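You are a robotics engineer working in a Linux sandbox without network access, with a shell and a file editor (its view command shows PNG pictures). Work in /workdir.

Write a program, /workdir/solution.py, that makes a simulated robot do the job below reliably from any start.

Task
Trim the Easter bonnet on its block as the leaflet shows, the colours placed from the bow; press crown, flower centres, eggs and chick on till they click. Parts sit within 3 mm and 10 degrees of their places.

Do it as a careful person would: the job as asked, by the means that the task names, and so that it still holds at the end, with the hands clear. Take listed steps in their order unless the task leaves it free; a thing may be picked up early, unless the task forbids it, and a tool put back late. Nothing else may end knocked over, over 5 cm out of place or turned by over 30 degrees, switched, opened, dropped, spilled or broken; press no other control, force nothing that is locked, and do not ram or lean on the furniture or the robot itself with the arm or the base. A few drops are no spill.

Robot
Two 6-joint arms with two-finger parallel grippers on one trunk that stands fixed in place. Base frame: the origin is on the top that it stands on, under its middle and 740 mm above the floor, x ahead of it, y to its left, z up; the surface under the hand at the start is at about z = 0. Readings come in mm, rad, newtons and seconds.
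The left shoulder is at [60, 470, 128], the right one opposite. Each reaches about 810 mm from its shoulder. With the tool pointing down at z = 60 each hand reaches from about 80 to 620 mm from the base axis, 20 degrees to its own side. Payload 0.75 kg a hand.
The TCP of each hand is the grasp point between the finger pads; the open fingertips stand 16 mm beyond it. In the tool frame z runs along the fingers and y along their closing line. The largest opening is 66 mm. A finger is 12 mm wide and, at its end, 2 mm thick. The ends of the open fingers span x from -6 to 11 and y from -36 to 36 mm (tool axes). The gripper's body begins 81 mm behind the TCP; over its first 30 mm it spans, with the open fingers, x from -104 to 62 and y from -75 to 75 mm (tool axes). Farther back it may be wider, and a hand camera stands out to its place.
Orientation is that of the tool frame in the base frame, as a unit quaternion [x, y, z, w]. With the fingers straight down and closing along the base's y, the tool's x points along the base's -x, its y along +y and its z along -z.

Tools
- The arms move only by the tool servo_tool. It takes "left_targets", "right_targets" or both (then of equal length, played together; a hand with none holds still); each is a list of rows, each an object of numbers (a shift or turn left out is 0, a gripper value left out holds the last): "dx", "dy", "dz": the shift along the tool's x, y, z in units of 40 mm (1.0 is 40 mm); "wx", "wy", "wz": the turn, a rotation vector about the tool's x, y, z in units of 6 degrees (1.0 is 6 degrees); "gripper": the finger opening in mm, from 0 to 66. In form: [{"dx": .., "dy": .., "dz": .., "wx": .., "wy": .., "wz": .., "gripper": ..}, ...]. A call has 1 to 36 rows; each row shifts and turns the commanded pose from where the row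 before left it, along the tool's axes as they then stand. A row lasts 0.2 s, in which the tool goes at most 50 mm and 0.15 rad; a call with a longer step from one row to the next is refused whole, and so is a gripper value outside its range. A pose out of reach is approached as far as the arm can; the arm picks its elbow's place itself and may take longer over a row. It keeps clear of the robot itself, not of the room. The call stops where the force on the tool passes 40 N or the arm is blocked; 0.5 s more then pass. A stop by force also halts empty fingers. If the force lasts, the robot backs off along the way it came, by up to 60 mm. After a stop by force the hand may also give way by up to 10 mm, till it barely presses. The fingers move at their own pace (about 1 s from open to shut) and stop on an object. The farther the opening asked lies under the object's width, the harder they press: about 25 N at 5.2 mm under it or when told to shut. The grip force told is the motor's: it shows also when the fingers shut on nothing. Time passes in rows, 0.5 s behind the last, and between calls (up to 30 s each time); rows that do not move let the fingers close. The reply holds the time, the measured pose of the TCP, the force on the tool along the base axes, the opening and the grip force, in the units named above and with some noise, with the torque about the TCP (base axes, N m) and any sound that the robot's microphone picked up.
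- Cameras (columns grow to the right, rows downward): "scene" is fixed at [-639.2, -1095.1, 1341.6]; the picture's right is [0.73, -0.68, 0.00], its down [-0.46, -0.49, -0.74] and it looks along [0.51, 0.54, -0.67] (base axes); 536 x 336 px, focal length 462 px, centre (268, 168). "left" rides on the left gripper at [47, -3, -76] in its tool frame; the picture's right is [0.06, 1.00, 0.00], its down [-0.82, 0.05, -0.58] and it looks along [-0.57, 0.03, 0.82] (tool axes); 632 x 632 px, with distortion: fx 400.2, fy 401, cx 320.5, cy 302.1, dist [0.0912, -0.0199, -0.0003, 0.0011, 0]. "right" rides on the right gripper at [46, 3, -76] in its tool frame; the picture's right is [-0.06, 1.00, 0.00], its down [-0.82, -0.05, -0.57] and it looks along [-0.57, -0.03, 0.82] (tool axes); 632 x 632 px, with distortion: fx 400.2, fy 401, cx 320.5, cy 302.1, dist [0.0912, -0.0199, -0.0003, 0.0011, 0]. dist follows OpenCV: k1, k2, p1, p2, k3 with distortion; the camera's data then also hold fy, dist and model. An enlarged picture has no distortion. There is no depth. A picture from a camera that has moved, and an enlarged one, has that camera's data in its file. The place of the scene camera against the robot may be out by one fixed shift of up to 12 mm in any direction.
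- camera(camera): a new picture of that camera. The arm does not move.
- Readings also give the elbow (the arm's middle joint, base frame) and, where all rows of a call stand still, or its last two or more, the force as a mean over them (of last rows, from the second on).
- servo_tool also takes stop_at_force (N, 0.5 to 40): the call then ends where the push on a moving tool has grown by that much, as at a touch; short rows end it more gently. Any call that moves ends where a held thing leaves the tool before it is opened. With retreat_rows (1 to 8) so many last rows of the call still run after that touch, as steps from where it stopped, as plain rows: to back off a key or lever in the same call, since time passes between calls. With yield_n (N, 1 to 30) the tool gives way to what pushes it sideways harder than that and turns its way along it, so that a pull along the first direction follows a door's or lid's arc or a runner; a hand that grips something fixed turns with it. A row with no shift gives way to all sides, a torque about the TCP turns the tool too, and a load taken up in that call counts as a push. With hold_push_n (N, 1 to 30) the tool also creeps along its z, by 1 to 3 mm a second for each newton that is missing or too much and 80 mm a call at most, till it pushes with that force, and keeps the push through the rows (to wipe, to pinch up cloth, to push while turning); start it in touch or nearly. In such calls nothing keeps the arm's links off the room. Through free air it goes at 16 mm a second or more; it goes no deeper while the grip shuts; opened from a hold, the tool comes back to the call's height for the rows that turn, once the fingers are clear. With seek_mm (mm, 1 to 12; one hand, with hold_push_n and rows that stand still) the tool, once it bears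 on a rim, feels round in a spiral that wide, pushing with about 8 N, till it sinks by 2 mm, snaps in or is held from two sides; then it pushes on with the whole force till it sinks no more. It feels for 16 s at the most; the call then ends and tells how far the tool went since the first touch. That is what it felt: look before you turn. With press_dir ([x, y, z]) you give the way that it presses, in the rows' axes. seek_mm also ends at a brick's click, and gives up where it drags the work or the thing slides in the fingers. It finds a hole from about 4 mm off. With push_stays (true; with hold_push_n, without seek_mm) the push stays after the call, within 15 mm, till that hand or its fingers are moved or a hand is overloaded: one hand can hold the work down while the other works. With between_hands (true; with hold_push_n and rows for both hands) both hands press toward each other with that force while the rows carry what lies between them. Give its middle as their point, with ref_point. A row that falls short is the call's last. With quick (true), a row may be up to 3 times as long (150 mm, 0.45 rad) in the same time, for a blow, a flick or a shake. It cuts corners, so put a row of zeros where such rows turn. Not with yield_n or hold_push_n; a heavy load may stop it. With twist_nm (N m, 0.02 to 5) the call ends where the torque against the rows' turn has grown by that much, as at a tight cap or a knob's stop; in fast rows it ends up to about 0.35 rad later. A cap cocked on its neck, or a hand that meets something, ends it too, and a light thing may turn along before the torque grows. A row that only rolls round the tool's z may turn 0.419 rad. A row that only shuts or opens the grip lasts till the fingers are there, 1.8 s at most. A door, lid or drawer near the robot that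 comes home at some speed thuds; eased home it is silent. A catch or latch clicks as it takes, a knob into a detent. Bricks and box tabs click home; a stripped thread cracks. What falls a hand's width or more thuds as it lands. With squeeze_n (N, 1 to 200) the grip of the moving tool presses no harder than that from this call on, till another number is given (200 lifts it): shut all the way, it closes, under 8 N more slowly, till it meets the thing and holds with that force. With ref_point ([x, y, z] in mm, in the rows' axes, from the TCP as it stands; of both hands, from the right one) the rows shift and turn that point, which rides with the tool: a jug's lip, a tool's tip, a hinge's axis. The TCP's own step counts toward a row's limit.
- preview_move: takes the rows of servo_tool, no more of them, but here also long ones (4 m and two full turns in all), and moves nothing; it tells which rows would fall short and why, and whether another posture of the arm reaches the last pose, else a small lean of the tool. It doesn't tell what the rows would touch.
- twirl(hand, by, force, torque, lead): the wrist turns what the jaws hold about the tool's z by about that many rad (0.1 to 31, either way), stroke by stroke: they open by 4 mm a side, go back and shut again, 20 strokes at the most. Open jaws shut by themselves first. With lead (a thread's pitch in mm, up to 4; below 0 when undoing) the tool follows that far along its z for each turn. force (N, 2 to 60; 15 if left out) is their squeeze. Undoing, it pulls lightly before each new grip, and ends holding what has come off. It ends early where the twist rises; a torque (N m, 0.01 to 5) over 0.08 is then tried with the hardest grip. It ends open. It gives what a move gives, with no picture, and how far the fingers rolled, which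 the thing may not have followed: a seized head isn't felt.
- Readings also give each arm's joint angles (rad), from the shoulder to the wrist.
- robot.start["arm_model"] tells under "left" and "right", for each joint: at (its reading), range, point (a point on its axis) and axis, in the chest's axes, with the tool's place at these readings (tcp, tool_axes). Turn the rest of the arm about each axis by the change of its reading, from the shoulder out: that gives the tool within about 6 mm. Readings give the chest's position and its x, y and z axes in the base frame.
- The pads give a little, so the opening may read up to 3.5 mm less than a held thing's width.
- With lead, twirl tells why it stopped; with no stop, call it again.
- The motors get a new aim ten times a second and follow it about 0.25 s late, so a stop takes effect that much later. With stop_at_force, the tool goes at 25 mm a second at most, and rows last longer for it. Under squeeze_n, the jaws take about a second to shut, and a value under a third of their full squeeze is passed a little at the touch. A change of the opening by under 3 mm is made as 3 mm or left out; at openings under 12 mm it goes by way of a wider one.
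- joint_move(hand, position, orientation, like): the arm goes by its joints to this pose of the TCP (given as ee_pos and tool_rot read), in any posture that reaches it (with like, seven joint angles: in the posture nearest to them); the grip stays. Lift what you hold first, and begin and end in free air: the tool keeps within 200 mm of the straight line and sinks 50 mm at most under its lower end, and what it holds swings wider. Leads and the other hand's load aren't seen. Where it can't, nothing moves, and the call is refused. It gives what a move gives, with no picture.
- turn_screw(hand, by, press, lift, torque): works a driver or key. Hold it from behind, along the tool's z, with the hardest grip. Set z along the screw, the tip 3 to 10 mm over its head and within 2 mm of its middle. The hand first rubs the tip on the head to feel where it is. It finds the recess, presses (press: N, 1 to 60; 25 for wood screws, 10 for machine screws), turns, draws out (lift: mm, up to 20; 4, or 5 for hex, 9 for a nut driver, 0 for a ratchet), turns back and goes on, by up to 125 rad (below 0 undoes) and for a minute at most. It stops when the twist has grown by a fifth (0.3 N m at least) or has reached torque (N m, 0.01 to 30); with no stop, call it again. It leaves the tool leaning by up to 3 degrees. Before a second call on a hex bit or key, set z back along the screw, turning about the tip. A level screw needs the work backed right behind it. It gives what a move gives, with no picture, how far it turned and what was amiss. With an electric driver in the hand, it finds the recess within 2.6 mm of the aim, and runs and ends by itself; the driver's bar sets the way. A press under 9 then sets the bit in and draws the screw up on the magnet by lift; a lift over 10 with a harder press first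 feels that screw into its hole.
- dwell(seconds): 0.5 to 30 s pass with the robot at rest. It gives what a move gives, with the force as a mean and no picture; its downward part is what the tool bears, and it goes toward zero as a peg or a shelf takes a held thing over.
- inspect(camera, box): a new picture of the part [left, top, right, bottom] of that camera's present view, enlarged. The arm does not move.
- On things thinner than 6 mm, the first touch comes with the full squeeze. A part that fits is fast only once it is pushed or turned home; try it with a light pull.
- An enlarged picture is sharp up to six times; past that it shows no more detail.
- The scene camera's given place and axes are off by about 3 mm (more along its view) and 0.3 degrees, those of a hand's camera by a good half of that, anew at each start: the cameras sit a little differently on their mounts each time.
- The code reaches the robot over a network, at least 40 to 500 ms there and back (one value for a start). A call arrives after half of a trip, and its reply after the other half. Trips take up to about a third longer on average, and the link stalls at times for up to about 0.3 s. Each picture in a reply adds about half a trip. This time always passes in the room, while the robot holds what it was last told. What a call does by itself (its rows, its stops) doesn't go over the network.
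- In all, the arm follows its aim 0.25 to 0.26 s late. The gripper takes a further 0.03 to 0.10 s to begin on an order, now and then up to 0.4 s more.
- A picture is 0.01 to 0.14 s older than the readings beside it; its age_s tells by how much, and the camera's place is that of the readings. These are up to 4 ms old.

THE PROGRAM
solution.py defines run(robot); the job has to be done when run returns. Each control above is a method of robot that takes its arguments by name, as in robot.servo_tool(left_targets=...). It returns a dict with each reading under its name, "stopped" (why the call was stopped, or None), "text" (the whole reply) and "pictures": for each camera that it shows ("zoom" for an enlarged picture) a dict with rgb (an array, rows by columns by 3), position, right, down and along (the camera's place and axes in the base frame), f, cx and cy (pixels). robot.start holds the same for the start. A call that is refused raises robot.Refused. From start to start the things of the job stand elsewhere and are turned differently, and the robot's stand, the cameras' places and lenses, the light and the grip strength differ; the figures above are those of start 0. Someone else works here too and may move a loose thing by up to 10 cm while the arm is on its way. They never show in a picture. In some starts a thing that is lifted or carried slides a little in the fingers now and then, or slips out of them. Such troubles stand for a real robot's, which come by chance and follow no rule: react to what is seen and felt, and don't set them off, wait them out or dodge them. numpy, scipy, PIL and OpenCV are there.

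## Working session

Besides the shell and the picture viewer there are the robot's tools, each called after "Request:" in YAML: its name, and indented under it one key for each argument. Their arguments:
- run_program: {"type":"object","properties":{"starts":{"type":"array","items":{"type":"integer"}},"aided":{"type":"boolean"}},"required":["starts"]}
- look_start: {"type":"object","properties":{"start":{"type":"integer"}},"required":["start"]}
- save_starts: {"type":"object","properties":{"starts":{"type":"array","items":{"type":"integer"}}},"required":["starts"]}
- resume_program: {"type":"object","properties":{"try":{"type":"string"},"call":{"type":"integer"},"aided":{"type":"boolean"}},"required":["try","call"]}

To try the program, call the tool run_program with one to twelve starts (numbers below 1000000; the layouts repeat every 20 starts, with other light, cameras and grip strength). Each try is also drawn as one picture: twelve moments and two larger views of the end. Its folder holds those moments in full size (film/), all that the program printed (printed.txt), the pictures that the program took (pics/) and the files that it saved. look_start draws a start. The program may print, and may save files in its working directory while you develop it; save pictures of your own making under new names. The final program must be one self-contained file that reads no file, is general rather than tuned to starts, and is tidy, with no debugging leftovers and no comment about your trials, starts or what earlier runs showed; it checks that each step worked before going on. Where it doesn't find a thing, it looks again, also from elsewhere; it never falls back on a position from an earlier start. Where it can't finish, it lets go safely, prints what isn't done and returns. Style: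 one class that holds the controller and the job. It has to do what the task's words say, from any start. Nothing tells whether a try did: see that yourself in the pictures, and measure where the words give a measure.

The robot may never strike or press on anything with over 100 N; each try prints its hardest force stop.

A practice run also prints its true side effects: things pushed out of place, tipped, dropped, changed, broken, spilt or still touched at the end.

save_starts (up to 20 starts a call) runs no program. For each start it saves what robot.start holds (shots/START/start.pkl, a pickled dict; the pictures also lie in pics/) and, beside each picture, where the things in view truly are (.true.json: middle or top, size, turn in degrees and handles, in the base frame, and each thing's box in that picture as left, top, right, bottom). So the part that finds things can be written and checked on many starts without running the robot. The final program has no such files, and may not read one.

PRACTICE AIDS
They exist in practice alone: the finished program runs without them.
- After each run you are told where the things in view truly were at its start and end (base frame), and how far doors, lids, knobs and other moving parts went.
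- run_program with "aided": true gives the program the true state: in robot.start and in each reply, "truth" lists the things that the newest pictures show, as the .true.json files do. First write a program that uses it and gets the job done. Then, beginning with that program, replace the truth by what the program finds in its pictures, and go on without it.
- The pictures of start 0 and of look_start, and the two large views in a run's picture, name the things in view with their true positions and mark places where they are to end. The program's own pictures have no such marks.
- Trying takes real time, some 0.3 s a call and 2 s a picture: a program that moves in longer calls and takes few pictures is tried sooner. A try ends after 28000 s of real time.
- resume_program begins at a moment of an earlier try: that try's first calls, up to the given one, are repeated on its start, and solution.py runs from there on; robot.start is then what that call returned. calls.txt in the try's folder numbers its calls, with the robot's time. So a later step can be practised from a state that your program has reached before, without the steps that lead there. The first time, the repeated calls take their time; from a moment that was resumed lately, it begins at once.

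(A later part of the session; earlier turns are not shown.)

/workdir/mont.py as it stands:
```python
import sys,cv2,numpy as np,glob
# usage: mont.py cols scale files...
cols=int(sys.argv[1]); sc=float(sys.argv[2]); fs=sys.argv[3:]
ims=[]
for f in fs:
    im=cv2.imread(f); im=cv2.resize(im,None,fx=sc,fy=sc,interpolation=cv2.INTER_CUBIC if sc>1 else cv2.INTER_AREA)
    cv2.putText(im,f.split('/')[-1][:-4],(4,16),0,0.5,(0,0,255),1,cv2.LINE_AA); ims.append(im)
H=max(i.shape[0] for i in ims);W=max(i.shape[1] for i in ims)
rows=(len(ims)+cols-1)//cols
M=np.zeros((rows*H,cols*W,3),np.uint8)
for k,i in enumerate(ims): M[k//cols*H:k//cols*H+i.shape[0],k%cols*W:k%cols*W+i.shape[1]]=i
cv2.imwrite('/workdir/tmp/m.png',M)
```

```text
                                                                                                                                                                                                                                                                                                                                                                                                                                                                                                                                                                                                                                                                                                                                                                                                                                                                                                                                                                                                                                                                                                                                                                                                                                                                                                                                                                                                                                                                                                                                                                                                                                                                                                                                  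                                                                                                                                                                                                                                                                                                                                                                                                                                                                                                                                                                                                                                                                                                                                                                                              END  undone 18 mishaps 8 781 calls 2830 s sim 2299 s real 292 s cpu

start 8: the program ran to its end; ended at 1874 s after 815 calls; force stops 0; side effects: none; picture: runs/050_start8/film.png
truly, at the start (base frame, mm): wooden hat block middle [312.0, 245.0, 34.0], turned -91.0 degrees; bonnet brim middle [330.0, 454.0, 13.0], turned -93.0 degrees; lilac hatband middle [491.0, 397.0, 7.0], turned -178.0 degrees; yarn nest middle [250.0, 622.0, 7.0], turned 163.0 degrees; felt leaf ring middle [242.0, 95.0, 6.0], turned -102.0 degrees; large pink flower middle [378.0, -7.0, 9.0], turned -124.0 degrees; small purple flower middle [397.0, -88.0, 9.0], turned 156.0 degrees; felt leaf ring middle [250.0, -21.0, 6.0], turned -93.0 degrees; large lilac flower middle [304.0, -163.0, 9.0], turned -173.0 degrees; small white flower middle [119.0, 51.0, 9.0], turned -133.0 degrees; felt leaf ring middle [109.0, -83.0, 6.0], turned 54.0 degrees; large purple flower middle [329.0, 109.0, 9.0], turned 92.0 degrees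; small pink flower middle [576.0, -123.0, 9.0], turned 71.0 degrees; bonnet crown middle [486.0, 554.0, 26.0], turned 75.0 degrees; felt chick middle [501.0, 630.0, 12.0], turned -90.0 degrees; flower centre middle [522.0, 154.0, 8.0], turned -47.0 degrees
truly, at the end (base frame, mm): bonnet brim middle [313.0, 245.0, 53.0], turned -92.0 degrees; lilac hatband middle [313.0, 244.0, 50.0], turned -106.0 degrees; felt leaf ring middle [299.0, 180.0, 49.0], turned -92.0 degrees; large pink flower middle [299.0, 180.0, 55.0], turned -122.0 degrees; small purple flower middle [183.0, 19.0, 9.0], turned 153.0 degrees; felt leaf ring middle [376.0, 265.0, 49.0], turned -91.0 degrees; large lilac flower middle [376.0, 265.0, 55.0], turned 178.0 degrees; small white flower middle [119.0, 51.0, 9.0], turned -133.0 degrees; felt leaf ring middle [264.0, 289.0, 49.0], turned -33.0 degrees; large purple flower middle [264.0, 288.0, 55.0], turned 118.0 degrees; small pink flower middle [576.0, -123.0, 9.0], turned 71.0 degrees; bonnet crown middle [313.0, 245.0, 69.0], turned 68.0 degrees; felt chick middle [501.0, 630.0, 12.0], turned -90.0 degrees; flower centre middle [522.0, 154.0, 8.0], turned -47.0 degrees; blue felt egg middle [467.0, 345.0, 12.0], turned 153.0 degrees; flower centre middle [168.0, 179.0, 8.0], turned 131.0 degrees
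                                                                                                                                                                                                                                                                                                                                                                                                                                                                                                                                                                                                                                                                                                                                                                                                                                                                                                                                                                                                                                                                                                                                                                                                                                                                                                                                                                                                                                                                                                                                                                                                                                                                                                                                                                                                                                                                                                                                                                                                                                                                                                                                                                                                                                                                                                                                                                                                                                                                                                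                                END  undone 11 mishaps 1 815 calls 1874 s sim 1728 s real 146 s cpu

start 11: the program ran to its end; ended at 2241 s after 769 calls; force stops 0; side effects: none; picture: runs/050_start11/film.png
truly, at the start (base frame, mm): wooden hat block middle [326.0, 161.0, 34.0], turned -78.0 degrees; bonnet brim middle [278.0, 387.0, 13.0], turned 106.0 degrees; lilac hatband middle [468.0, 339.0, 7.0], turned -83.0 degrees; yarn nest middle [454.0, 430.0, 7.0], turned -106.0 degrees; felt leaf ring middle [251.0, -5.0, 6.0], turned -95.0 degrees; large pink flower middle [325.0, -214.0, 9.0], turned 152.0 degrees; small purple flower middle [543.0, -270.0, 9.0], turned -13.0 degrees; felt leaf ring middle [256.0, -106.0, 6.0], turned -102.0 degrees; large lilac flower middle [460.0, -253.0, 9.0], turned 108.0 degrees; small white flower middle [169.0, 143.0, 9.0], turned -172.0 degrees; felt leaf ring middle [123.0, -227.0, 6.0], turned 52.0 degrees; large purple flower middle [340.0, -20.0, 9.0], turned -58.0 degrees; small pink flower middle [95.0, 103.0, 9.0], turned 111.0 degrees; bonnet crown middle [471.0, 208.0, 26.0], turned -108.0 degrees; felt chick middle [474.0, 499.0, 12.0], turned -84.0 degrees; flower centre middle [491.0, 137.0, 8.0], turned 29.0 degrees
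truly, at the end (base frame, mm): bonnet brim middle [326.0, 161.0, 53.0], turned 105.0 degrees; lilac hatband middle [326.0, 162.0, 50.0], turned -54.0 degrees; yarn nest middle [454.0, 430.0, 7.0], turned -106.0 degrees; felt leaf ring middle [251.0, -5.0, 6.0], turned -95.0 degrees; large pink flower middle [325.0, -214.0, 9.0], turned 152.0 degrees; small purple flower middle [543.0, -270.0, 9.0], turned -13.0 degrees; felt leaf ring middle [256.0, -106.0, 6.0], turned -102.0 degrees; large lilac flower middle [460.0, -253.0, 9.0], turned 108.0 degrees; small white flower middle [169.0, 143.0, 9.0], turned -172.0 degrees; felt leaf ring middle [123.0, -227.0, 6.0], turned 52.0 degrees; large purple flower middle [340.0, -20.0, 9.0], turned -58.0 degrees; small pink flower middle [95.0, 103.0, 9.0], turned 111.0 degrees; bonnet crown middle [326.0, 161.0, 69.0], turned -109.0 degrees; felt chick middle [474.0, 499.0, 12.0], turned -84.0 degrees; flower centre middle [491.0, 137.0, 8.0], turned 29.0 degrees; blue felt egg middle [245.0, -165.0, 12.0], turned 112.0 degrees
                                                                                                                                                                                                                                                                                                                                                                                                                                                                                                                                                                                                                                                                                                                                                                                                                                                                                                                                                                                                                                                                                                                                                                                                                                                                                                                                                           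                                                                                                                                                                                                                                                                                                                                                                                                                                                                                                                                                                                                                                                                                                                                                                                                                                                                                                                                                                                                                                                                                                                                                                     END  undone 18 mishaps 8 769 calls 2241 s sim 1860 s real 216 s cpu

start 12: the program ran to its end; ended at 1225 s after 513 calls; force stops 2, the hardest at 58 N; side effects: none; picture: runs/050_start12/film.png
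truly, at the start (base frame, mm): wooden hat block middle [294.0, 90.0, 34.0], turned -90.0 degrees; bonnet brim middle [257.0, 284.0, 13.0], turned -92.0 degrees; lilac hatband middle [434.0, 192.0, 7.0], turned 64.0 degrees; yarn nest middle [420.0, 369.0, 7.0], turned -42.0 degrees; felt leaf ring middle [135.0, -44.0, 6.0], turned -111.0 degrees; large pink flower middle [272.0, -43.0, 9.0], turned -93.0 degrees; small purple flower middle [418.0, -343.0, 9.0], turned 4.0 degrees; felt leaf ring middle [203.0, -138.0, 6.0], turned -73.0 degrees; large lilac flower middle [40.0, -263.0, 9.0], turned -89.0 degrees; small white flower middle [-16.0, -102.0, 9.0], turned -118.0 degrees; felt leaf ring middle [215.0, -276.0, 6.0], turned -56.0 degrees; large purple flower middle [151.0, 95.0, 9.0], turned 63.0 degrees; small pink flower middle [435.0, -245.0, 9.0], turned -159.0 degrees; bonnet crown middle [263.0, 449.0, 26.0], turned -109.0 degrees; felt chick middle [362.0, 463.0, 12.0], turned -146.0 degrees; flower centre middle [487.0, 54.0, 8.0], turned 4.0 degrees
truly, at the end (base frame, mm): bonnet brim middle [294.0, 90.0, 53.0], turned -93.0 degrees; lilac hatband middle [295.0, 90.0, 50.0], turned 45.0 degrees; yarn nest middle [420.0, 369.0, 7.0], turned -42.0 degrees; felt leaf ring middle [279.0, 25.0, 49.0], turned -94.0 degrees; large pink flower middle [279.0, 25.0, 55.0], turned -64.0 degrees; small purple flower middle [280.0, 25.0, 58.0], turned -153.0 degrees; felt leaf ring middle [357.0, 109.0, 49.0], turned 27.0 degrees; large lilac flower middle [357.0, 110.0, 55.0], turned -63.0 degrees; small white flower middle [-16.0, -102.0, 9.0], turned -118.0 degrees; felt leaf ring middle [246.0, 135.0, 49.0], turned -153.0 degrees; large purple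 flower middle [246.0, 135.0, 55.0], turned 57.0 degrees; small pink flower middle [435.0, -245.0, 9.0], turned -159.0 degrees; bonnet crown middle [294.0, 90.0, 69.0], turned -110.0 degrees; felt chick middle [362.0, 463.0, 12.0], turned -146.0 degrees; flower centre middle [487.0, 54.0, 8.0], turned 4.0 degrees; blue felt egg middle [162.0, -113.0, 12.0], turned 141.0 degrees
                                                                                                                                                                                                                                                                                                                                                                                                                                                                                                                                                                                                                                                                                                                                                                                                                                                                                                                                                                                                                                                                                                                                                                                                                                                                                                                                                                                                                                                                                                                                                                                                                                                                                                                                                                                                                                                                                                                                                                                                                                                                                                   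                                                                                                                                                                                                                                                                                                                                                                                                                              END  undone 10 mishaps 8 513 calls 1224 s sim 1455 s real 94 s cpu

start 14: the program did not end by itself; ended at 140 s after 54 calls; force stops 0; side effects: none; picture: runs/050_start14/film.png
truly, at the start (base frame, mm): wooden hat block middle [345.0, 129.0, 34.0], turned -91.0 degrees; bonnet brim middle [247.0, 333.0, 13.0], turned -84.0 degrees; lilac hatband middle [434.0, 305.0, 7.0], turned -66.0 degrees; yarn nest middle [425.0, 471.0, 7.0], turned -19.0 degrees; felt leaf ring middle [167.0, 90.0, 6.0], turned 102.0 degrees; large pink flower middle [326.0, -135.0, 9.0], turned -67.0 degrees; small purple flower middle [407.0, -205.0, 9.0], turned -76.0 degrees; felt leaf ring middle [191.0, -74.0, 6.0], turned 171.0 degrees; large lilac flower middle [408.0, -135.0, 9.0], turned 17.0 degrees; small white flower middle [81.0, 68.0, 9.0], turned 41.0 degrees; felt leaf ring middle [59.0, -112.0, 6.0], turned -97.0 degrees; large purple flower middle [279.0, -2.0, 9.0], turned -19.0 degrees; small pink flower middle [171.0, -171.0, 9.0], turned -27.0 degrees; bonnet crown middle [482.0, 170.0, 26.0], turned -77.0 degrees; felt chick middle [435.0, 369.0, 12.0], turned -128.0 degrees; flower centre middle [389.0, -67.0, 8.0], turned 57.0 degrees
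truly, at the end (base frame, mm): wooden hat block middle [345.0, 129.0, 34.0], turned -91.0 degrees; bonnet brim middle [247.0, 333.0, 13.0], turned -84.0 degrees; lilac hatband middle [434.0, 305.0, 7.0], turned -66.0 degrees; yarn nest middle [425.0, 471.0, 7.0], turned -19.0 degrees; felt leaf ring middle [167.0, 90.0, 6.0], turned 102.0 degrees; large pink flower middle [326.0, -135.0, 9.0], turned -67.0 degrees; small purple flower middle [407.0, -205.0, 9.0], turned -76.0 degrees; felt leaf ring middle [191.0, -74.0, 6.0], turned 171.0 degrees; large lilac flower middle [408.0, -135.0, 9.0], turned 17.0 degrees; small white flower middle [81.0, 68.0, 9.0], turned 41.0 degrees; felt leaf ring middle [59.0, -112.0, 6.0], turned -97.0 degrees; large purple flower middle [279.0, -2.0, 9.0], turned -19.0 degrees; small pink flower middle [171.0, -171.0, 9.0], turned -27.0 degrees; bonnet crown middle [482.0, 170.0, 26.0], turned -77.0 degrees; felt chick middle [435.0, 369.0, 12.0], turned -128.0 degrees; flower centre middle [389.0, -67.0, 8.0], turned 57.0 degrees

start 15: the program ran to its end; ended at 3601 s after 1646 calls; force stops 0; side effects: none; picture: runs/050_start15/film.png
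truly, at the start (base frame, mm): wooden hat block middle [354.0, 43.0, 34.0], turned -93.0 degrees; bonnet brim middle [233.0, 258.0, 13.0], turned 179.0 degrees; lilac hatband middle [486.0, 251.0, 7.0], turned -79.0 degrees; yarn nest middle [357.0, 412.0, 7.0], turned -81.0 degrees; felt leaf ring middle [194.0, -32.0, 6.0], turned -117.0 degrees; large pink flower middle [343.0, -235.0, 9.0], turned -94.0 degrees; small purple flower middle [353.0, -80.0, 9.0], turned -126.0 degrees; felt leaf ring middle [245.0, -201.0, 6.0], turned -88.0 degrees; large lilac flower middle [374.0, -350.0, 9.0], turned 98.0 degrees; small white flower middle [121.0, -29.0, 9.0], turned -165.0 degrees; felt leaf ring middle [92.0, -198.0, 6.0], turned -179.0 degrees; large purple flower middle [422.0, -193.0, 9.0], turned 125.0 degrees; small pink flower middle [466.0, -374.0, 9.0], turned -147.0 degrees; bonnet crown middle [491.0, 93.0, 26.0], turned 16.0 degrees; felt chick middle [391.0, 297.0, 12.0], turned 167.0 degrees; flower centre middle [416.0, -119.0, 8.0], turned 32.0 degrees
truly, at the end (base frame, mm): bonnet brim middle [355.0, 44.0, 53.0], turned -180.0 degrees; lilac hatband middle [355.0, 44.0, 50.0], turned -81.0 degrees; yarn nest middle [355.0, 44.0, 86.0], turned -84.0 degrees; felt leaf ring middle [290.0, 55.0, 49.0], turned -177.0 degrees; large pink flower middle [290.0, 55.0, 55.0], turned -150.0 degrees; small purple flower middle [290.0, 55.0, 58.0], turned 180.0 degrees; felt leaf ring middle [378.0, -18.0, 49.0], turned -62.0 degrees; large lilac flower middle [378.0, -18.0, 55.0], turned -30.0 degrees; small white flower middle [378.0, -18.0, 58.0], turned 180.0 degrees; felt leaf ring middle [397.0, 95.0, 49.0], turned 63.0 degrees; large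 purple flower middle [396.0, 94.0, 55.0], turned 152.0 degrees; small pink flower middle [397.0, 94.0, 58.0], turned -118.0 degrees; bonnet crown middle [355.0, 44.0, 69.0], turned 15.0 degrees; felt chick middle [355.0, 44.0, 104.0], turned 172.0 degrees; flower centre middle [290.0, 55.0, 65.0], turned 178.0 degrees; blue felt egg middle [332.0, 105.0, 60.0], turned -14.0 degrees
                                                                                                                                                                                                                                                                                                                                                                                                                                                                                                                                                                                                                                                                                                                                                                                                                                                                                                                                                                                                                                                                                                                                                                                                                                                                                                                                                                                                                                                                                                                                                                                                                                                                                                                                                                                                                                                                                                                                                                                                                                                                                              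                                                                                                                                                                                                                                                                                                                                                                                                                               END CAP undone 1 mishaps 0 1646 calls 3601 s sim 3355 s real 304 s cpu

start 18: the program ran to its end; ended at 3315 s after 1164 calls; force stops 0; side effects: none; picture: runs/050_start18/film.png
truly, at the start (base frame, mm): wooden hat block middle [314.0, 238.0, 34.0], turned -99.0 degrees; bonnet brim middle [307.0, 466.0, 13.0], turned -95.0 degrees; lilac hatband middle [484.0, 522.0, 7.0], turned -105.0 degrees; yarn nest middle [439.0, 609.0, 7.0], turned -178.0 degrees; felt leaf ring middle [245.0, 77.0, 6.0], turned -83.0 degrees; large pink flower middle [365.0, -64.0, 9.0], turned -107.0 degrees; small purple flower middle [173.0, -7.0, 9.0], turned -152.0 degrees; felt leaf ring middle [239.0, -189.0, 6.0], turned -179.0 degrees; large lilac flower middle [382.0, -141.0, 9.0], turned -165.0 degrees; small white flower middle [114.0, 133.0, 9.0], turned 16.0 degrees; felt leaf ring middle [160.0, -78.0, 6.0], turned 102.0 degrees; large purple flower middle [345.0, 98.0, 9.0], turned -40.0 degrees; small pink flower middle [363.0, 23.0, 9.0], turned -171.0 degrees; bonnet crown middle [466.0, 285.0, 26.0], turned 154.0 degrees; felt chick middle [391.0, 680.0, 12.0], turned 12.0 degrees; flower centre middle [484.0, 398.0, 8.0], turned -147.0 degrees
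truly, at the end (base frame, mm): bonnet brim middle [312.0, 240.0, 53.0], turned -93.0 degrees; lilac hatband middle [313.0, 240.0, 50.0], turned -107.0 degrees; yarn nest middle [313.0, 240.0, 86.0], turned 178.0 degrees; felt leaf ring middle [297.0, 176.0, 49.0], turned -94.0 degrees; large pink flower middle [297.0, 175.0, 55.0], turned -4.0 degrees; small purple flower middle [297.0, 175.0, 58.0], turned -159.0 degrees; felt leaf ring middle [265.0, 285.0, 49.0], turned 88.0 degrees; large lilac flower middle [376.0, 258.0, 55.0], turned 176.0 degrees; small white flower middle [376.0, 258.0, 58.0], turned 25.0 degrees; felt leaf ring middle [376.0, 258.0, 49.0], turned 86.0 degrees; large purple flower middle [265.0, 285.0, 55.0], turned -2.0 degrees; small pink flower middle [265.0, 285.0, 58.0], turned -144.0 degrees; bonnet crown middle [312.0, 240.0, 69.0], turned 148.0 degrees; felt chick middle [312.0, 240.0, 103.0], turned -89.0 degrees; flower centre middle [297.0, 175.0, 65.0], turned -124.0 degrees; blue felt egg middle [249.0, 221.0, 60.0], turned 54.0 degrees
                                                                                                                                                                                                                                                                                                                                                                                                                                                                                                                                                                                                                                                                                                                                                                                                                                                                                                                                                                                                                                                                                                                                                                                                                                                                                                                                                       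                                                                                                                                                                                                                                                                                                                                                                                                                                                                                                                                                                                                                                                                                                                                                                                                                                                                                                                                                                                                                                                                                                                                                                         END  undone 0 mishaps 0 1164 calls 3314 s sim 3463 s real 259 s cpu

start 19: the program ran to its end; ended at 1151 s after 479 calls; force stops 0; side effects: none; picture: runs/050_start19/film.png
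truly, at the start (base frame, mm): wooden hat block middle [333.0, -16.0, 34.0], turned -81.0 degrees; bonnet brim middle [218.0, 228.0, 13.0], turned 5.0 degrees; lilac hatband middle [483.0, 159.0, 7.0], turned -91.0 degrees; yarn nest middle [394.0, 301.0, 7.0], turned -82.0 degrees; felt leaf ring middle [182.0, -58.0, 6.0], turned -89.0 degrees; large pink flower middle [109.0, -155.0, 9.0], turned 96.0 degrees; small purple flower middle [399.0, -254.0, 9.0], turned 54.0 degrees; felt leaf ring middle [254.0, -227.0, 6.0], turned 174.0 degrees; large lilac flower middle [322.0, -382.0, 9.0], turned 99.0 degrees; small white flower middle [340.0, -168.0, 9.0], turned -61.0 degrees; felt leaf ring middle [181.0, -333.0, 6.0], turned 147.0 degrees; large purple flower middle [475.0, -427.0, 9.0], turned -34.0 degrees; small pink flower middle [479.0, -351.0, 9.0], turned -26.0 degrees; bonnet crown middle [399.0, 135.0, 26.0], turned -79.0 degrees; felt chick middle [417.0, 209.0, 12.0], turned -48.0 degrees; flower centre middle [322.0, -223.0, 8.0], turned 21.0 degrees
truly, at the end (base frame, mm): bonnet brim middle [333.0, -16.0, 53.0], turned -74.0 degrees; lilac hatband middle [333.0, -16.0, 50.0], turned -95.0 degrees; yarn nest middle [394.0, 301.0, 7.0], turned -82.0 degrees; felt leaf ring middle [182.0, -58.0, 6.0], turned -89.0 degrees; large pink flower middle [109.0, -155.0, 9.0], turned 96.0 degrees; small purple flower middle [399.0, -254.0, 9.0], turned 54.0 degrees; felt leaf ring middle [254.0, -227.0, 6.0], turned 174.0 degrees; large lilac flower middle [322.0, -382.0, 9.0], turned 99.0 degrees; small white flower middle [340.0, -168.0, 9.0], turned -61.0 degrees; felt leaf ring middle [181.0, -333.0, 6.0], turned 147.0 degrees; large purple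 flower middle [475.0, -427.0, 9.0], turned -34.0 degrees; small pink flower middle [479.0, -351.0, 9.0], turned -26.0 degrees; bonnet crown middle [333.0, -16.0, 69.0], turned -82.0 degrees; felt chick middle [417.0, 209.0, 12.0], turned -48.0 degrees; flower centre middle [322.0, -223.0, 8.0], turned 21.0 degrees; blue felt egg middle [293.0, -250.0, 12.0], turned 18.0 degrees
                                                                                                                                                                                                                                                                                                                                                                                                                                                                                                                                                                                                                                                                                                                                                                                                                                                                                                                                                                                                                                                                                                                                                                                                                                                                                                                                                                                                                                                                                                                                                                                                                                                                                                                                                                                                                                                                                                                                                                                                                                                                                                  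                                                                                                                                                                                                                                                                                                                                                                                                                              END  undone 18 mishaps 4 479 calls 1150 s sim 1225 s real 135 s cpu
```

```bash
cd /workdir; cat > lg.sh <<'E'
#!/bin/bash
# lg.sh RUN FROM TO [exclude]
grep -v '^ *$' /workdir/runs/$1/printed.txt | sed 's/np.float64//g; s/array//g; s/  */ /g; s/[()'"'"']//g' | awk -v a=$2 -v b=$3 '{s=$0; sub(/^ *\[/,"",s); n=s+0; if (n>=a && n<=b) print}' | grep -v "${4:-checkpoint}" | cut -c1-${W:-150}
E
chmod +x lg.sh; tail -5 runs/050_start14/printed.txt | cut -c1-300; ls runs/050_start14; for s in 7 11 19; do echo == $s; ./lg.sh 050_start$s 120 2000 "settled\|hold\|refit\|checkp\|bonnet\|route" | sed -n '/move band/,$p' | head -16; done
```

```text
calls.txt
film
film.png
pics
printed.txt
solution.py
== 7
== 11
[122 298s l] move band, lilac, None band, lilac 2.5 left True 0.05 0.23 [467.49 336.16 6.6 ] 0.3
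[135 326s l] gripped band 0.59 60.4 33.0 [1.03 1.03 0.68]
[148 347s l] entered [ 0.04 0.08 0.12 -0.71 -0.72 0.17] [1.2, 0.1, 3.0]
[151 352s l] lowered -0.34 [-0.04 1.07 -0.34 -0.72 -0.85 0.34] [0.3, -2.6, 10.2]
[155 358s l] seat band 0.64 0.53
[162 376s l] sweep band, lilac
[165 385s l] sweep band, lilac
[167 391s l] sweep band, lilac
[171 409s l] sweep band, lilac
[173 414s l] sweep band, lilac
[176 423s l] sweep band, lilac
[179 434s r] sweep band, lilac
[182 446s r] sweep band, lilac
[185 458s r] sweep band, lilac
[187 461s r] sweep band, lilac
[189 464s r] sweep band, lilac
== 19
[124 312s l] move band, lilac, None band, lilac 4.48 left True 12.0 0.18 [491.62 149.24 6.72] 0.34
[135 332s l] gripped band -0.67 60.7 22.6 [ 0.15 -0.1 -0.83]
[139 340s l] searched
[142 344s l] searched
[151 358s l] searched
[157 374s l] put -1.21 [ 0.54 0.25 -1.27 -0.64 -0.52 0.29]
[164 388s l] inspect band, lilac 0.83 0.98 0.81 [242.39 139.73 5.71] 180 -0.92
[164 388s l] in_place band [ -97. 164. -30.91 70.34 -164.59 -0.28]
[164 388s l] plan [ inf inf 43.15 43.89 43.81]
[164 388s l] move band, lilac, None band, lilac 43.15 left False 46.0 85.69 [242.39 139.73 5.71] 179.86
[177 416s l] gripped band 0.41 60.7 21.9 [ 0.47 -1.11 1.02]
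[179 418s l] plan [ inf inf 59.82 60.49 60.58]
[185 428s l] put -1.09 [ 0.8 1.4 -1.06 -0.39 -0.13 0.52]
[193 450s l] inspect band, lilac 0.83 0.97 0.8 [170.33 75.42 5.46] 180 -1.16
[193 450s l] in_place band [-169.06 99.69 -31.16 44.68 -173.35 -0.26]
[193 450s l] plan [ inf inf 43.18 43.83 43.7 ]
```

```bash
cd /workdir; ./lg.sh 050_start7 55 330 "settled\|hold\|refit\|checkp\|bonnet\|route\|sweep" | tail -12; echo;  ./lg.sh 050_start19 135 160; ./lg.sh 050_start11 150 162; tail -3 runs/050_start14/calls.txt | cut -c1-200; python mont.py 3 0.6 runs/050_start11/d_155.jpg runs/050_start19/d_{137,139,142,151}.jpg runs/050_start11/d_162.jpg
```

```text
 [114] TEXT [heard: snap] [heard]
[115 312s l] lowered -0.6 [ 0.13 -0.1 -0.6 -0.6 -0.98 -0.7 ] [-1.4, 0.3, 10.0]
[118 318s l] DONE crown, straw, None
[118 318s l] in_place band [157.71 153.92 -43.21 0.7 0.34 -1.97]
[118 318s l] move band, lilac, None band, lilac 2.71 left True 0.65 0.36 [471.1 382.87 6.63] 0.65
[130 349s l] gripped band 0.1 60.5 33.0 [0.19 0.02 0.09]
[143 381s l] entered [ 0.2 -0.41 0.11 -0.57 -0.34 -0.03] [0.3, 0.0, 1.7]
[144 385s l] lowered -0.82 [-0.14 -0.5 -0.82 -0.64 -0.26 -0.22] [0.6, -0.9, 4.4]
[148 392s l] seat band 0.67 0.59
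[188 560s r] inspect band, lilac 0.24 0.87 0.21 [ -50.51 -231.63 32.44] 105 0.69
[233 738s l] MISHAP the lilac band is nowhere to be seen None [411.82 171.1 260.58] @ locate:1442 < fetch:1865 < trim:1927
[318 1085s l] MISHAP the lilac band is nowhere to be seen None [414.19 170.37 260.47] @ locate:1442 < fetch:1865 < trim:1927

[135 332s l] gripped band -0.67 60.7 22.6 [ 0.15 -0.1 -0.83]
[137 334s l] hold 0.72 0.94 [-0.86 -0.07 0.13 0.51 -0.53 0.27] 60.7
[139 340s l] searched
[139 340s l] hold 0.6 0.81 [-0.01 -0.02 0.02 -0.17 -0.13 -0.13] 60.7
[139 340s l] bonnet 0.97 102.0 [ 0.24 -0.91 -0.22 0.2 -0.02 0.36] 40.33
[142 344s l] searched
[142 344s l] hold 0.55 0.65 [-0.04 0.04 0.11 0. 0.01 0.22] 60.7
[142 344s l] bonnet 0.97 144.0 [ 0.19 -0.08 -0.15 0.03 0.03 0.16] 40.17
[146 353s l] settled 2 [0.33 0.13 0.14]
[151 358s l] searched
[151 358s l] hold 0.49 0.48 [ 0.08 -0.03 -0.12 0.21 0.2 0.38] 60.7
[151 358s l] MISHAP the part isnt in the fingers as it was band, lilac [339.79 -25.22 88.79] @ check_hold:1473 < slip_on:1792 < deliver:1891 < trim:19
[156 372s l] settled 0 [-0.67 -0.06 -3.64]
[157 374s l] put -1.21 [ 0.54 0.25 -1.27 -0.64 -0.52 0.29]
[151 352s l] lowered -0.34 [-0.04 1.07 -0.34 -0.72 -0.85 0.34] [0.3, -2.6, 10.2]
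[155 358s l] bonnet 0.96 98.0 [-0.1 0.33 0.18 -0.01 0.03 -0.02] 40.21
[155 358s l] seat band 0.64 0.53
[162 376s l] sweep band, lilac
52 136.2 s servo_tool
53 136.3 s camera
54 140.4 s servo_tool
```

View /workdir/tmp/m.png

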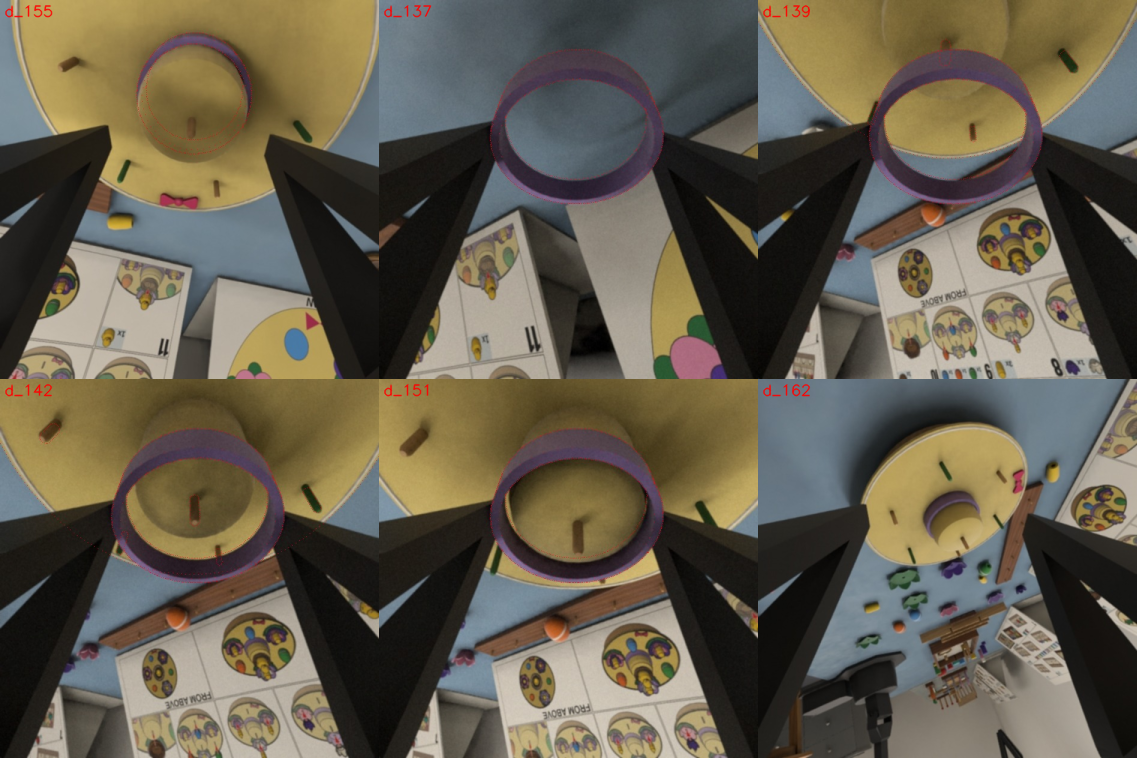

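```bash
cd /workdir && ls && wc -l src/*.py && ls runs | tail -20 && cat mk.sh lg.sh devjob.py exp/full.py
```

```text
__pycache__
dev.py
devjob.py
exp
lg.sh
mk.sh
mont.py
old
pics
rs.sh
runs
shots
solution.py
src
start0
tmp
   125 src/10_kin.py
   104 src/20_shapes.py
   251 src/30_vision.py
   322 src/35_detect.py
   135 src/40_space.py
    85 src/45_grips.py
   302 src/50_job.py
   226 src/55_look.py
   121 src/60_plan.py
   278 src/65_handle.py
  1949 total
044_start6
044_start7
049_start0
049_start12
049_start15
049_start18
049_start2
049_start5
050_start0
050_start11
050_start12
050_start14
050_start15
050_start18
050_start19
050_start2
050_start3
050_start4
050_start7
050_start8
#!/bin/bash
cd /workdir; cat src/*.py devjob.py $1 > solution.py; python -m py_compile solution.py
#!/bin/bash
# lg.sh RUN FROM TO [exclude]
grep -v '^ *$' /workdir/runs/$1/printed.txt | sed 's/np.float64//g; s/array//g; s/  */ /g; s/[()'"'"']//g' | awk -v a=$2 -v b=$3 '{s=$0; sub(/^ *\[/,"",s); n=s+0; if (n>=a && n<=b) print}' | grep -v "${4:-checkpoint}" | cut -c1-${W:-150}
import pickle,os,time,glob,traceback
np.set_printoptions(precision=2,suppress=True,linewidth=200)
class Cap(BaseException): pass
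class Tap:
    def __init__(s,robot): s.robot=robot;s.n=0;s.start=robot.start;s.time=0;s.truth=None;s.odd=None;s.Refused=robot.Refused;s.cap=1e9;s.t0=time.time();s.real=1e9
    def __getattr__(s,name):
        def call(**kw):
            if s.time>s.cap or time.time()-s.t0>s.real: raise Cap()
            r=getattr(s.robot,name)(**kw);s.n+=1;s.time=r.get('time_s',s.time)
            if r.get('truth'): s.truth=r['truth']
            odd=[l for l in r['text'].split('\n') if l.strip() and 'joints allow' not in l and 'stops so far' not in l and not l.startswith(('left_','right_','time_s','chest','truth'))]
            if odd and name!='camera' and odd!=s.odd: print(f'  [{s.n}] TEXT',str(odd)[:300],[k for k in r if not k.startswith(('left','right','time_s','chest','truth','text','stopped','pictures'))])
            if name!='camera': s.odd=odd
            return r
        return call
def draw(view,fits,scale=1):
    im=cv2.resize(np.clip(view.rgb[:,:,::-1],0,255).astype(np.uint8),None,fx=scale,fy=scale,interpolation=cv2.INTER_CUBIC)
    for form,frame,*txt in fits:
        P=[outline(view,s,frame)[0] for s in form.solids.values()]+[r[0][facing(view,r,frame)] for r in form.creases]
        for u in project(view,carry(frame,np.vstack(P))): cv2.circle(im,tuple(int(v) for v in np.clip((u+.5)*scale,-999,9999)),0,(0,0,255),-1)
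    return im
class Dev(Milliner):
    def __init__(s,robot,ck=None):
        c=Tap(robot)
        if ck:
            s.__dict__.update(pickle.load(open(ck,'rb')));s.robot=c;c.n=s.calls;s.clicked=False;s.field=distance_field(s.heights);patch(s);s.read(robot.start if 'left_ee_pos' in robot.start else s.reply)
        else: super().__init__(c)
    def note(s,*w):
        if w[0]=='route' and w[1]<w[2]+5: return
        if w[0]=='MISHAP':
            s.mishaps=getattr(s,'mishaps',0)+1;w=(*w,'@',' < '.join(f'{f.name}:{f.lineno}' for f in traceback.extract_tb(w[1].__traceback__)[::-1]))
        print(f'[{s.robot.n} {s.robot.time:.0f}s {s.hand[0]}]',*[np.round(x,2) if isinstance(x,(float,np.ndarray)) else x for x in w])
    def save(s,tag=''):
        s.calls=s.robot.n;d={k:v for k,v in s.__dict__.items() if k not in('robot','field')};d['reply']={k:v for k,v in s.reply.items() if k!='pictures'}
        d['heights']=np.float32(s.heights)
        pickle.dump(d,open(f'ck_{s.calls}.pkl','wb'));s.note('checkpoint',tag)
    def look(s):
        p=s.picture();v=s.place_view(s.view_of(s.hand,p));v.n=s.robot.n
        pickle.dump(dict(pic={k:x for k,x in p.items() if k!='rgb'},png=cv2.imencode('.png',p['rgb'])[1],hand=s.hand,opening=dict(s.opening),things=s.things,held=s.held,truth=s.robot.truth),open(f'v_{v.n}.pkl','wb'))
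        return v
    def show(s,view,*fits):
        cv2.imwrite(f'd_{view.n}.jpg',draw(view,[(SHAPES.get(k,CROWNED) if isinstance(k,str) else k,f) for k,f in fits]),[cv2.IMWRITE_JPEG_QUALITY,92])
    def tick_off(s,thing,step):
        super().tick_off(thing,step);s.save()
def patch(m):
    if not hasattr(m,'failed'): m.failed=[]
    m.held=getattr(m,'held',None)
    for t in m.things:
        if not hasattr(t,'known'): t.known=ROUGH if t.kind in ROLLING else SURE
    for sort,count in COUNT.items():
        m.things+=[part(sort,pose([300,0,0]),LOST) for _ in range(count-sum(t.sort==sort for t in m.things))]
class Dev2(Dev):
    def survey(s):
        super().survey();s.save('survey')
        for t in s.things: print('THING',t.sort,middle(t.kind,t.frame).round(1),round(tilt(t.frame)/DEG),t.known)
def run(robot):
    t0=time.time();m=Dev2(robot);m.robot.cap=3600;end=''
    try:
        m.work();m.show(m.look())
    except Cap: end='CAP'
    except Exception: end=traceback.format_exc()[-600:];print(traceback.format_exc())
    print(' '*3100,'END',end,'undone',len(m.undone()),'mishaps',getattr(m,'mishaps',0),m.robot.n,'calls',round(m.robot.time),'s sim',round(time.time()-t0),'s real',round(time.process_time()),'s cpu')
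```

```bash
cd /workdir && cat src/10_kin.py src/20_shapes.py
```

```text
"""Trim the Easter bonnet.  Lengths are in mm, angles in rad, poses are 4 x 4 matrices in the base frame."""
from collections import Counter
from itertools import product
from types import SimpleNamespace

import cv2
import numpy as np
from scipy.spatial.transform import Rotation

DEG = np.pi / 180
UP = np.array([0., 0., 1.])

# ---------------------------------------------------------------- poses


def spin(axis, angle):
    """Rotation matrices about the x, y or z axis (0, 1, 2) for any array of angles."""
    c, s = np.cos(angle), np.sin(angle)
    i, j = (axis + 1) % 3, (axis + 2) % 3
    rot = np.zeros(np.shape(angle) + (3, 3))
    rot[..., axis, axis] = 1
    rot[..., i, i], rot[..., i, j], rot[..., j, i], rot[..., j, j] = c, -s, s, c
    return rot


def pose(pos=(0, 0, 0), rot=np.eye(3)):
    pos = np.asarray(pos, float)
    out = np.zeros(np.broadcast_shapes(pos.shape[:-1], rot.shape[:-2]) + (4, 4))
    out[..., :3, :3], out[..., :3, 3], out[..., 3, 3] = rot, pos, 1
    return out


def inv(frame):
    return np.linalg.inv(frame)


def carry(frame, points):
    return points @ np.swapaxes(frame[..., :3, :3], -1, -2) + frame[..., None, :3, 3]


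def shifted(frame, step):
    return pose(frame[..., :3, 3] + step, frame[..., :3, :3])


def turn(vector):
    return cv2.Rodrigues(np.asarray(vector, float))[0]


def nudged(frame, step):
    """The frame shifted by step[:3] and turned about its own origin by step[3:], both in base axes."""
    return pose(frame[:3, 3] + step[:3], turn(step[3:]) @ frame[:3, :3])


def gap(frame, start):
    """The step that nudges start into frame."""
    rot = Rotation.from_matrix(frame[:3, :3] @ start[:3, :3].T)
    return np.r_[frame[:3, 3] - start[:3, 3], rot.as_rotvec()]


def wrap(angle, period=2 * np.pi):
    return (angle + period / 2) % period - period / 2


def heading(vector):
    return np.arctan2(vector[..., 1], vector[..., 0])


def norm(vectors):
    return np.linalg.norm(vectors, axis=-1)


def unit(vectors):
    return vectors / norm(vectors)[..., None]


def angle_between(frames, frame):
    return np.arccos(np.clip((np.sum(frames[..., :3, :3] * frame[..., :3, :3], (-2, -1)) - 1) / 2, -1, 1))


def tilt(frame):
    return np.arccos(np.clip(frame[..., 2, 2], -1, 1))


def downward(yaw, lean=0.):
    """Tool axes with the fingers down, leaning ahead along the heading yaw, and the camera behind them."""
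    return spin(2, yaw) @ spin(1, np.pi - np.asarray(lean))


# ---------------------------------------------------------------- arms

HANDS = ("left", "right")
SHOULDER = {"left": np.array([60., 470., 128.]), "right": np.array([60., -470., 128.])}
UPPER_ARM, FOREARM, HAND_LENGTH = np.array([59.5, 0., 300.]), 300., 199.8
JOINT_LOW = np.array([-2.9, -1.7, 0.42, -2.9, 0.3, -2.88])
JOINT_HIGH = np.array([2.9, 1.17, 3.0, 2.9, 2.1, 2.88])


def links(hand, q):
    """Pose of the TCP, and each joint's axis and a point on it, at the joint angles q."""
    waist = spin(2, q[..., 0])
    upper = waist @ spin(1, q[..., 1])
    fore = upper @ spin(1, q[..., 2])
    rolled = fore @ spin(2, q[..., 3])
    bent = rolled @ spin(1, q[..., 4])
    elbow = SHOULDER[hand] + upper @ UPPER_ARM
    wrist = elbow + FOREARM * fore[..., 2]
    shoulder = np.broadcast_to(SHOULDER[hand], elbow.shape)
    axes = np.stack([waist[..., 2], waist[..., 1], waist[..., 1], fore[..., 2], rolled[..., 1], bent[..., 2]], -2)
    points = np.stack([shoulder, shoulder, elbow, wrist, wrist, wrist], -2)
    return pose(wrist + HAND_LENGTH * bent[..., 2], bent @ spin(2, q[..., 5])), axes, points


def joints(hand, tool):
    """Joint angles (elbow up, wrist bent forward) for poses of the TCP; NaN where they are too far."""
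    wrist = tool[..., :3, 3] - HAND_LENGTH * tool[..., :3, 2] - SHOULDER[hand]
    upper, crank = norm(UPPER_ARM), np.arctan2(UPPER_ARM[0], UPPER_ARM[2])
    cos = (norm(wrist) ** 2 - upper ** 2 - FOREARM ** 2) / (2 * upper * FOREARM)
    bend = np.arccos(np.where(np.abs(cos) <= 1, cos, np.nan))
    rise = np.arctan2(norm(wrist[..., :2]), wrist[..., 2])
    rise = rise - np.arctan2(FOREARM * np.sin(bend), upper + FOREARM * np.cos(bend))
    rest = np.swapaxes(spin(2, heading(wrist)) @ spin(1, rise + bend), -1, -2) @ tool[..., :3, :3]
    return np.stack([heading(wrist), rise - crank, bend + crank, heading(rest[..., 2]), tilt(rest),
                     np.arctan2(rest[..., 2, 1], -rest[..., 2, 0])], -1)


# ---------------------------------------------------------------- shapes of the parts
# Each part's frame has its origin in the middle of its underside and z along its bore.


def circle(radius, z, count=48, at=(0, 0)):
    angle = np.arange(count) * 2 * np.pi / count
    return np.c_[at[0] + radius * np.cos(angle), at[1] + radius * np.sin(angle), np.full(count, float(z))]


def lathe(profile, count=36, at=(0, 0)):
    return np.vstack([circle(radius, z, count, at) for radius, z in profile])


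def ball(centre, radii):
    return lathe([(np.sin(a), np.cos(a)) for a in np.linspace(0.1, np.pi - 0.1, 12)], 24) * radii + centre


def crease(radius, z, facing=(0, 1)):
    """A circular edge, seen from the side that its face (outward, upward) is turned to."""
    return circle(radius, z), circle(*facing)


def shape(solids, creases, radius, height, period=0., marks=()):
    """Convex solids by colour (None is the part's own), sharp circles, and the turn that leaves the part alike."""
    return SimpleNamespace(solids=solids, creases=creases, radius=radius, height=height, period=period, marks=marks)


def squashed(form, across, share):
    """The shape pressed to that share of its width along the direction across."""
    press = np.eye(3) - (1 - share) * np.outer(across, across)
    return shape({tint: [solid @ press for solid in solids] for tint, solids in form.solids.items()},
                 [(ring @ press, faces) for ring, faces in form.creases], form.radius, form.height, form.period, form.marks)


def cup(dish, root, slope, length, curl, widths, radius, height):
    """A disc with six petals; the first one points along x."""
    along, inward = np.array([np.cos(slope), 0, np.sin(slope)]), np.array([-np.sin(slope), 0, np.cos(slope)])
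    stations = [0.1, 0.3, 0.45, 0.6, 0.72, 0.82, 0.9, 0.96, 1.]
    petal = np.array([[root, side * width, 0] + along * station * length + inward * (layer + curl * (side * width) ** 2)
                      for station, width in zip(stations, widths) for side in (-1, 0, 1) for layer in (0, 0.3)])
    solids = [petal @ spin(2, k * np.pi / 3).T for k in range(6)] + [lathe(dish)]
    return shape({None: solids}, [crease(2.65, FLOOR)], radius, height, np.pi / 3)


def tube(outer, inner, height):
    stave = np.array([[r * np.cos(a), r * np.sin(a), z] for r in (outer, inner) for a in (-0.11, 0, 0.11)
                      for z in (0, height)])
    staves = [stave @ spin(2, k * np.pi / 15).T for k in range(30)]
    return shape({None: staves}, [crease(inner, height), crease(outer, height)], outer, height)


def pin(angle, foot, top, orbit):
    at = (orbit * np.cos(angle), orbit * np.sin(angle))
    return lathe([(2, foot), (2, top - 2.2), (0.9, top)], 12, at)


def bow_loop(side):
    return np.array([[83.2 + end * half, side * y, z] for end in (-1, 1) for half, y in ((5.4, 10.6), (1.8, 0)) for z in (2, 6.8)])


BLOCK_TOP, SHEET, DECK, FLOOR, CROWN_TOP, ORBIT = 40.2, 2.4, 3., 1.8, 33.1, 66.
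STEM_TOP, PEG_TOP, CROWN_PIN_TOP = 25., 19.7, 51.5
HEAD, EYES = np.array([1.9, 0, 31.1]), np.array([[10., -4.7, 34.2], [10., 4.7, 34.2]])
BEAK = np.array([[12., -1.2, 30.4], [12., 0, 30.4], [12., 1.2, 30.4], [13.2, -0.6, 30.2], [13.2, 0.6, 30.2], [14.2, 0, 30]])
SHAPES = {
    "block": shape({None: [lathe([(78, 0), (78, 35.9), (74.4, 39.5)], 120), lathe([(21.1, 40), (21.1, 55), (10, 67)])]},
                   [crease(76.2, 37.7)], 78., 67.),
    "brim": shape({None: [lathe([(95, 0), (95, SHEET)], 150)], "red": [bow_loop(-1), bow_loop(1)],
                   "darker": [pin((20 + 60 * k) * DEG, 6, STEM_TOP if k % 2 else PEG_TOP, ORBIT) for k in range(6)]},
                  [crease(21, 17.4), crease(23.5, 17.4)], 95., 26., 2 * np.pi),
    "crown": shape({None: [lathe([(27.5, 0), (27.5, 25.4), (25.4, CROWN_TOP)], 60)], "darker": [pin(0, 35, CROWN_PIN_TOP, 0)]},
                   [crease(25.4, CROWN_TOP)], 27.5, 52.),
    "band": tube(31.1, 28.2, 13.1),
    "leaf": cup([(19.5, 0), (22.3, 4.5)], 18.9, 0.739, 15.1, -0.004, [11.4, 11, 10.3, 8.9, 7.4, 5.7, 3.9, 2.1, 0.6], 30., 12.),
    "large": cup([(13.5, 0), (17, 6)], 11.5, 0.842, 21.1, 0.004, [8.5, 9, 8.9, 10.3, 9.6, 8.3, 6.6, 4.5, 1.7], 25.5, 17.),
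    "small": cup([(8.7, 0), (11, 6)], 8.2, 1.085, 17.9, 0.01, [5.3, 6.4, 5.8, 6.7, 6.2, 5.4, 4.3, 2.9, 1.1], 16.5, 17.),
    "centre": shape({None: [lathe([(6, 0), (7.3, 3.6), (7.8, 9.1), (8.1, 14.9), (7.9, 20.4), (6.6, 24)])]},
                    [crease(6.6, 24), crease(6, 0, (0, -1))], 8., 24.),
    "egg": shape({None: [lathe([(6.5, 0), (10, 3.4), (12.1, 8.1), (12.7, 13.6), (12.1, 18.7), (10.4, 23.8), (8.2, 28.2),
                                (5.5, 31.6), (0.2, 33.9)])]},
                 [crease(12.5, 13.5, (1, 0)), crease(12.5, 16, (1, 0)), crease(6.5, 0, (0, -1))], 12.7, 34.,
                 marks=[crease(12.5, 14.8, (1, 0))]),
    "nest": shape({None: [lathe([(12, 0), (17.9, 2.5), (21.8, 5.6), (22.4, 8), (19.2, 12.5)])]},
                  [crease(2.7, 2.1), crease(16.8, 12.5)], 22.5, 13.),
    "chick": shape({None: [lathe([(8, 0), (11.3, 3.5), (13.2, 9), (13.9, 15), (11.7, 21), (7, 26)]), ball(HEAD, 9.4),
                           ball([0, 11.9, 14.5], [6.5, 2.2, 4.2]), ball([0, -11.9, 14.5], [6.5, 2.2, 4.2])]},
                   [crease(8, 0, (0, -1))], 13.5, 40., 2 * np.pi)}
RIM = shape({None: SHAPES["brim"].solids[None]}, [], 95., SHEET)
BLOCK_FACE = shape({None: [circle(77, 0)]}, [], 77., 0)
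CROWNED = shape({**SHAPES["brim"].solids, "darker": [*SHAPES["brim"].solids["darker"], pin(0, 37, DECK + CROWN_PIN_TOP, 0)]},
                [], 95., 54.)
FINGERTIP = np.array([3.7, 0., 17.])    # between the very ends of the fingers, in the tool frame


def finger_section(back):
    """Corners of a finger's cross-section that far back from its end, with y counted from the end's inner face."""
    return np.array([[x, y, FINGERTIP[2] - back] for x in (-1.1 - 0.384 * back, 8.5 + 0.203 * back)
                     for y in (0.109 * back, 1.8 + 0.435 * back)])


def fingers(opening, backs=(0, 20, 40, 60)):
    finger = np.vstack([finger_section(back) for back in backs]) + [0, opening / 2, 0]
    return shape({None: [finger, finger * [1, -1, 1]]}, [], 0, 0)
```

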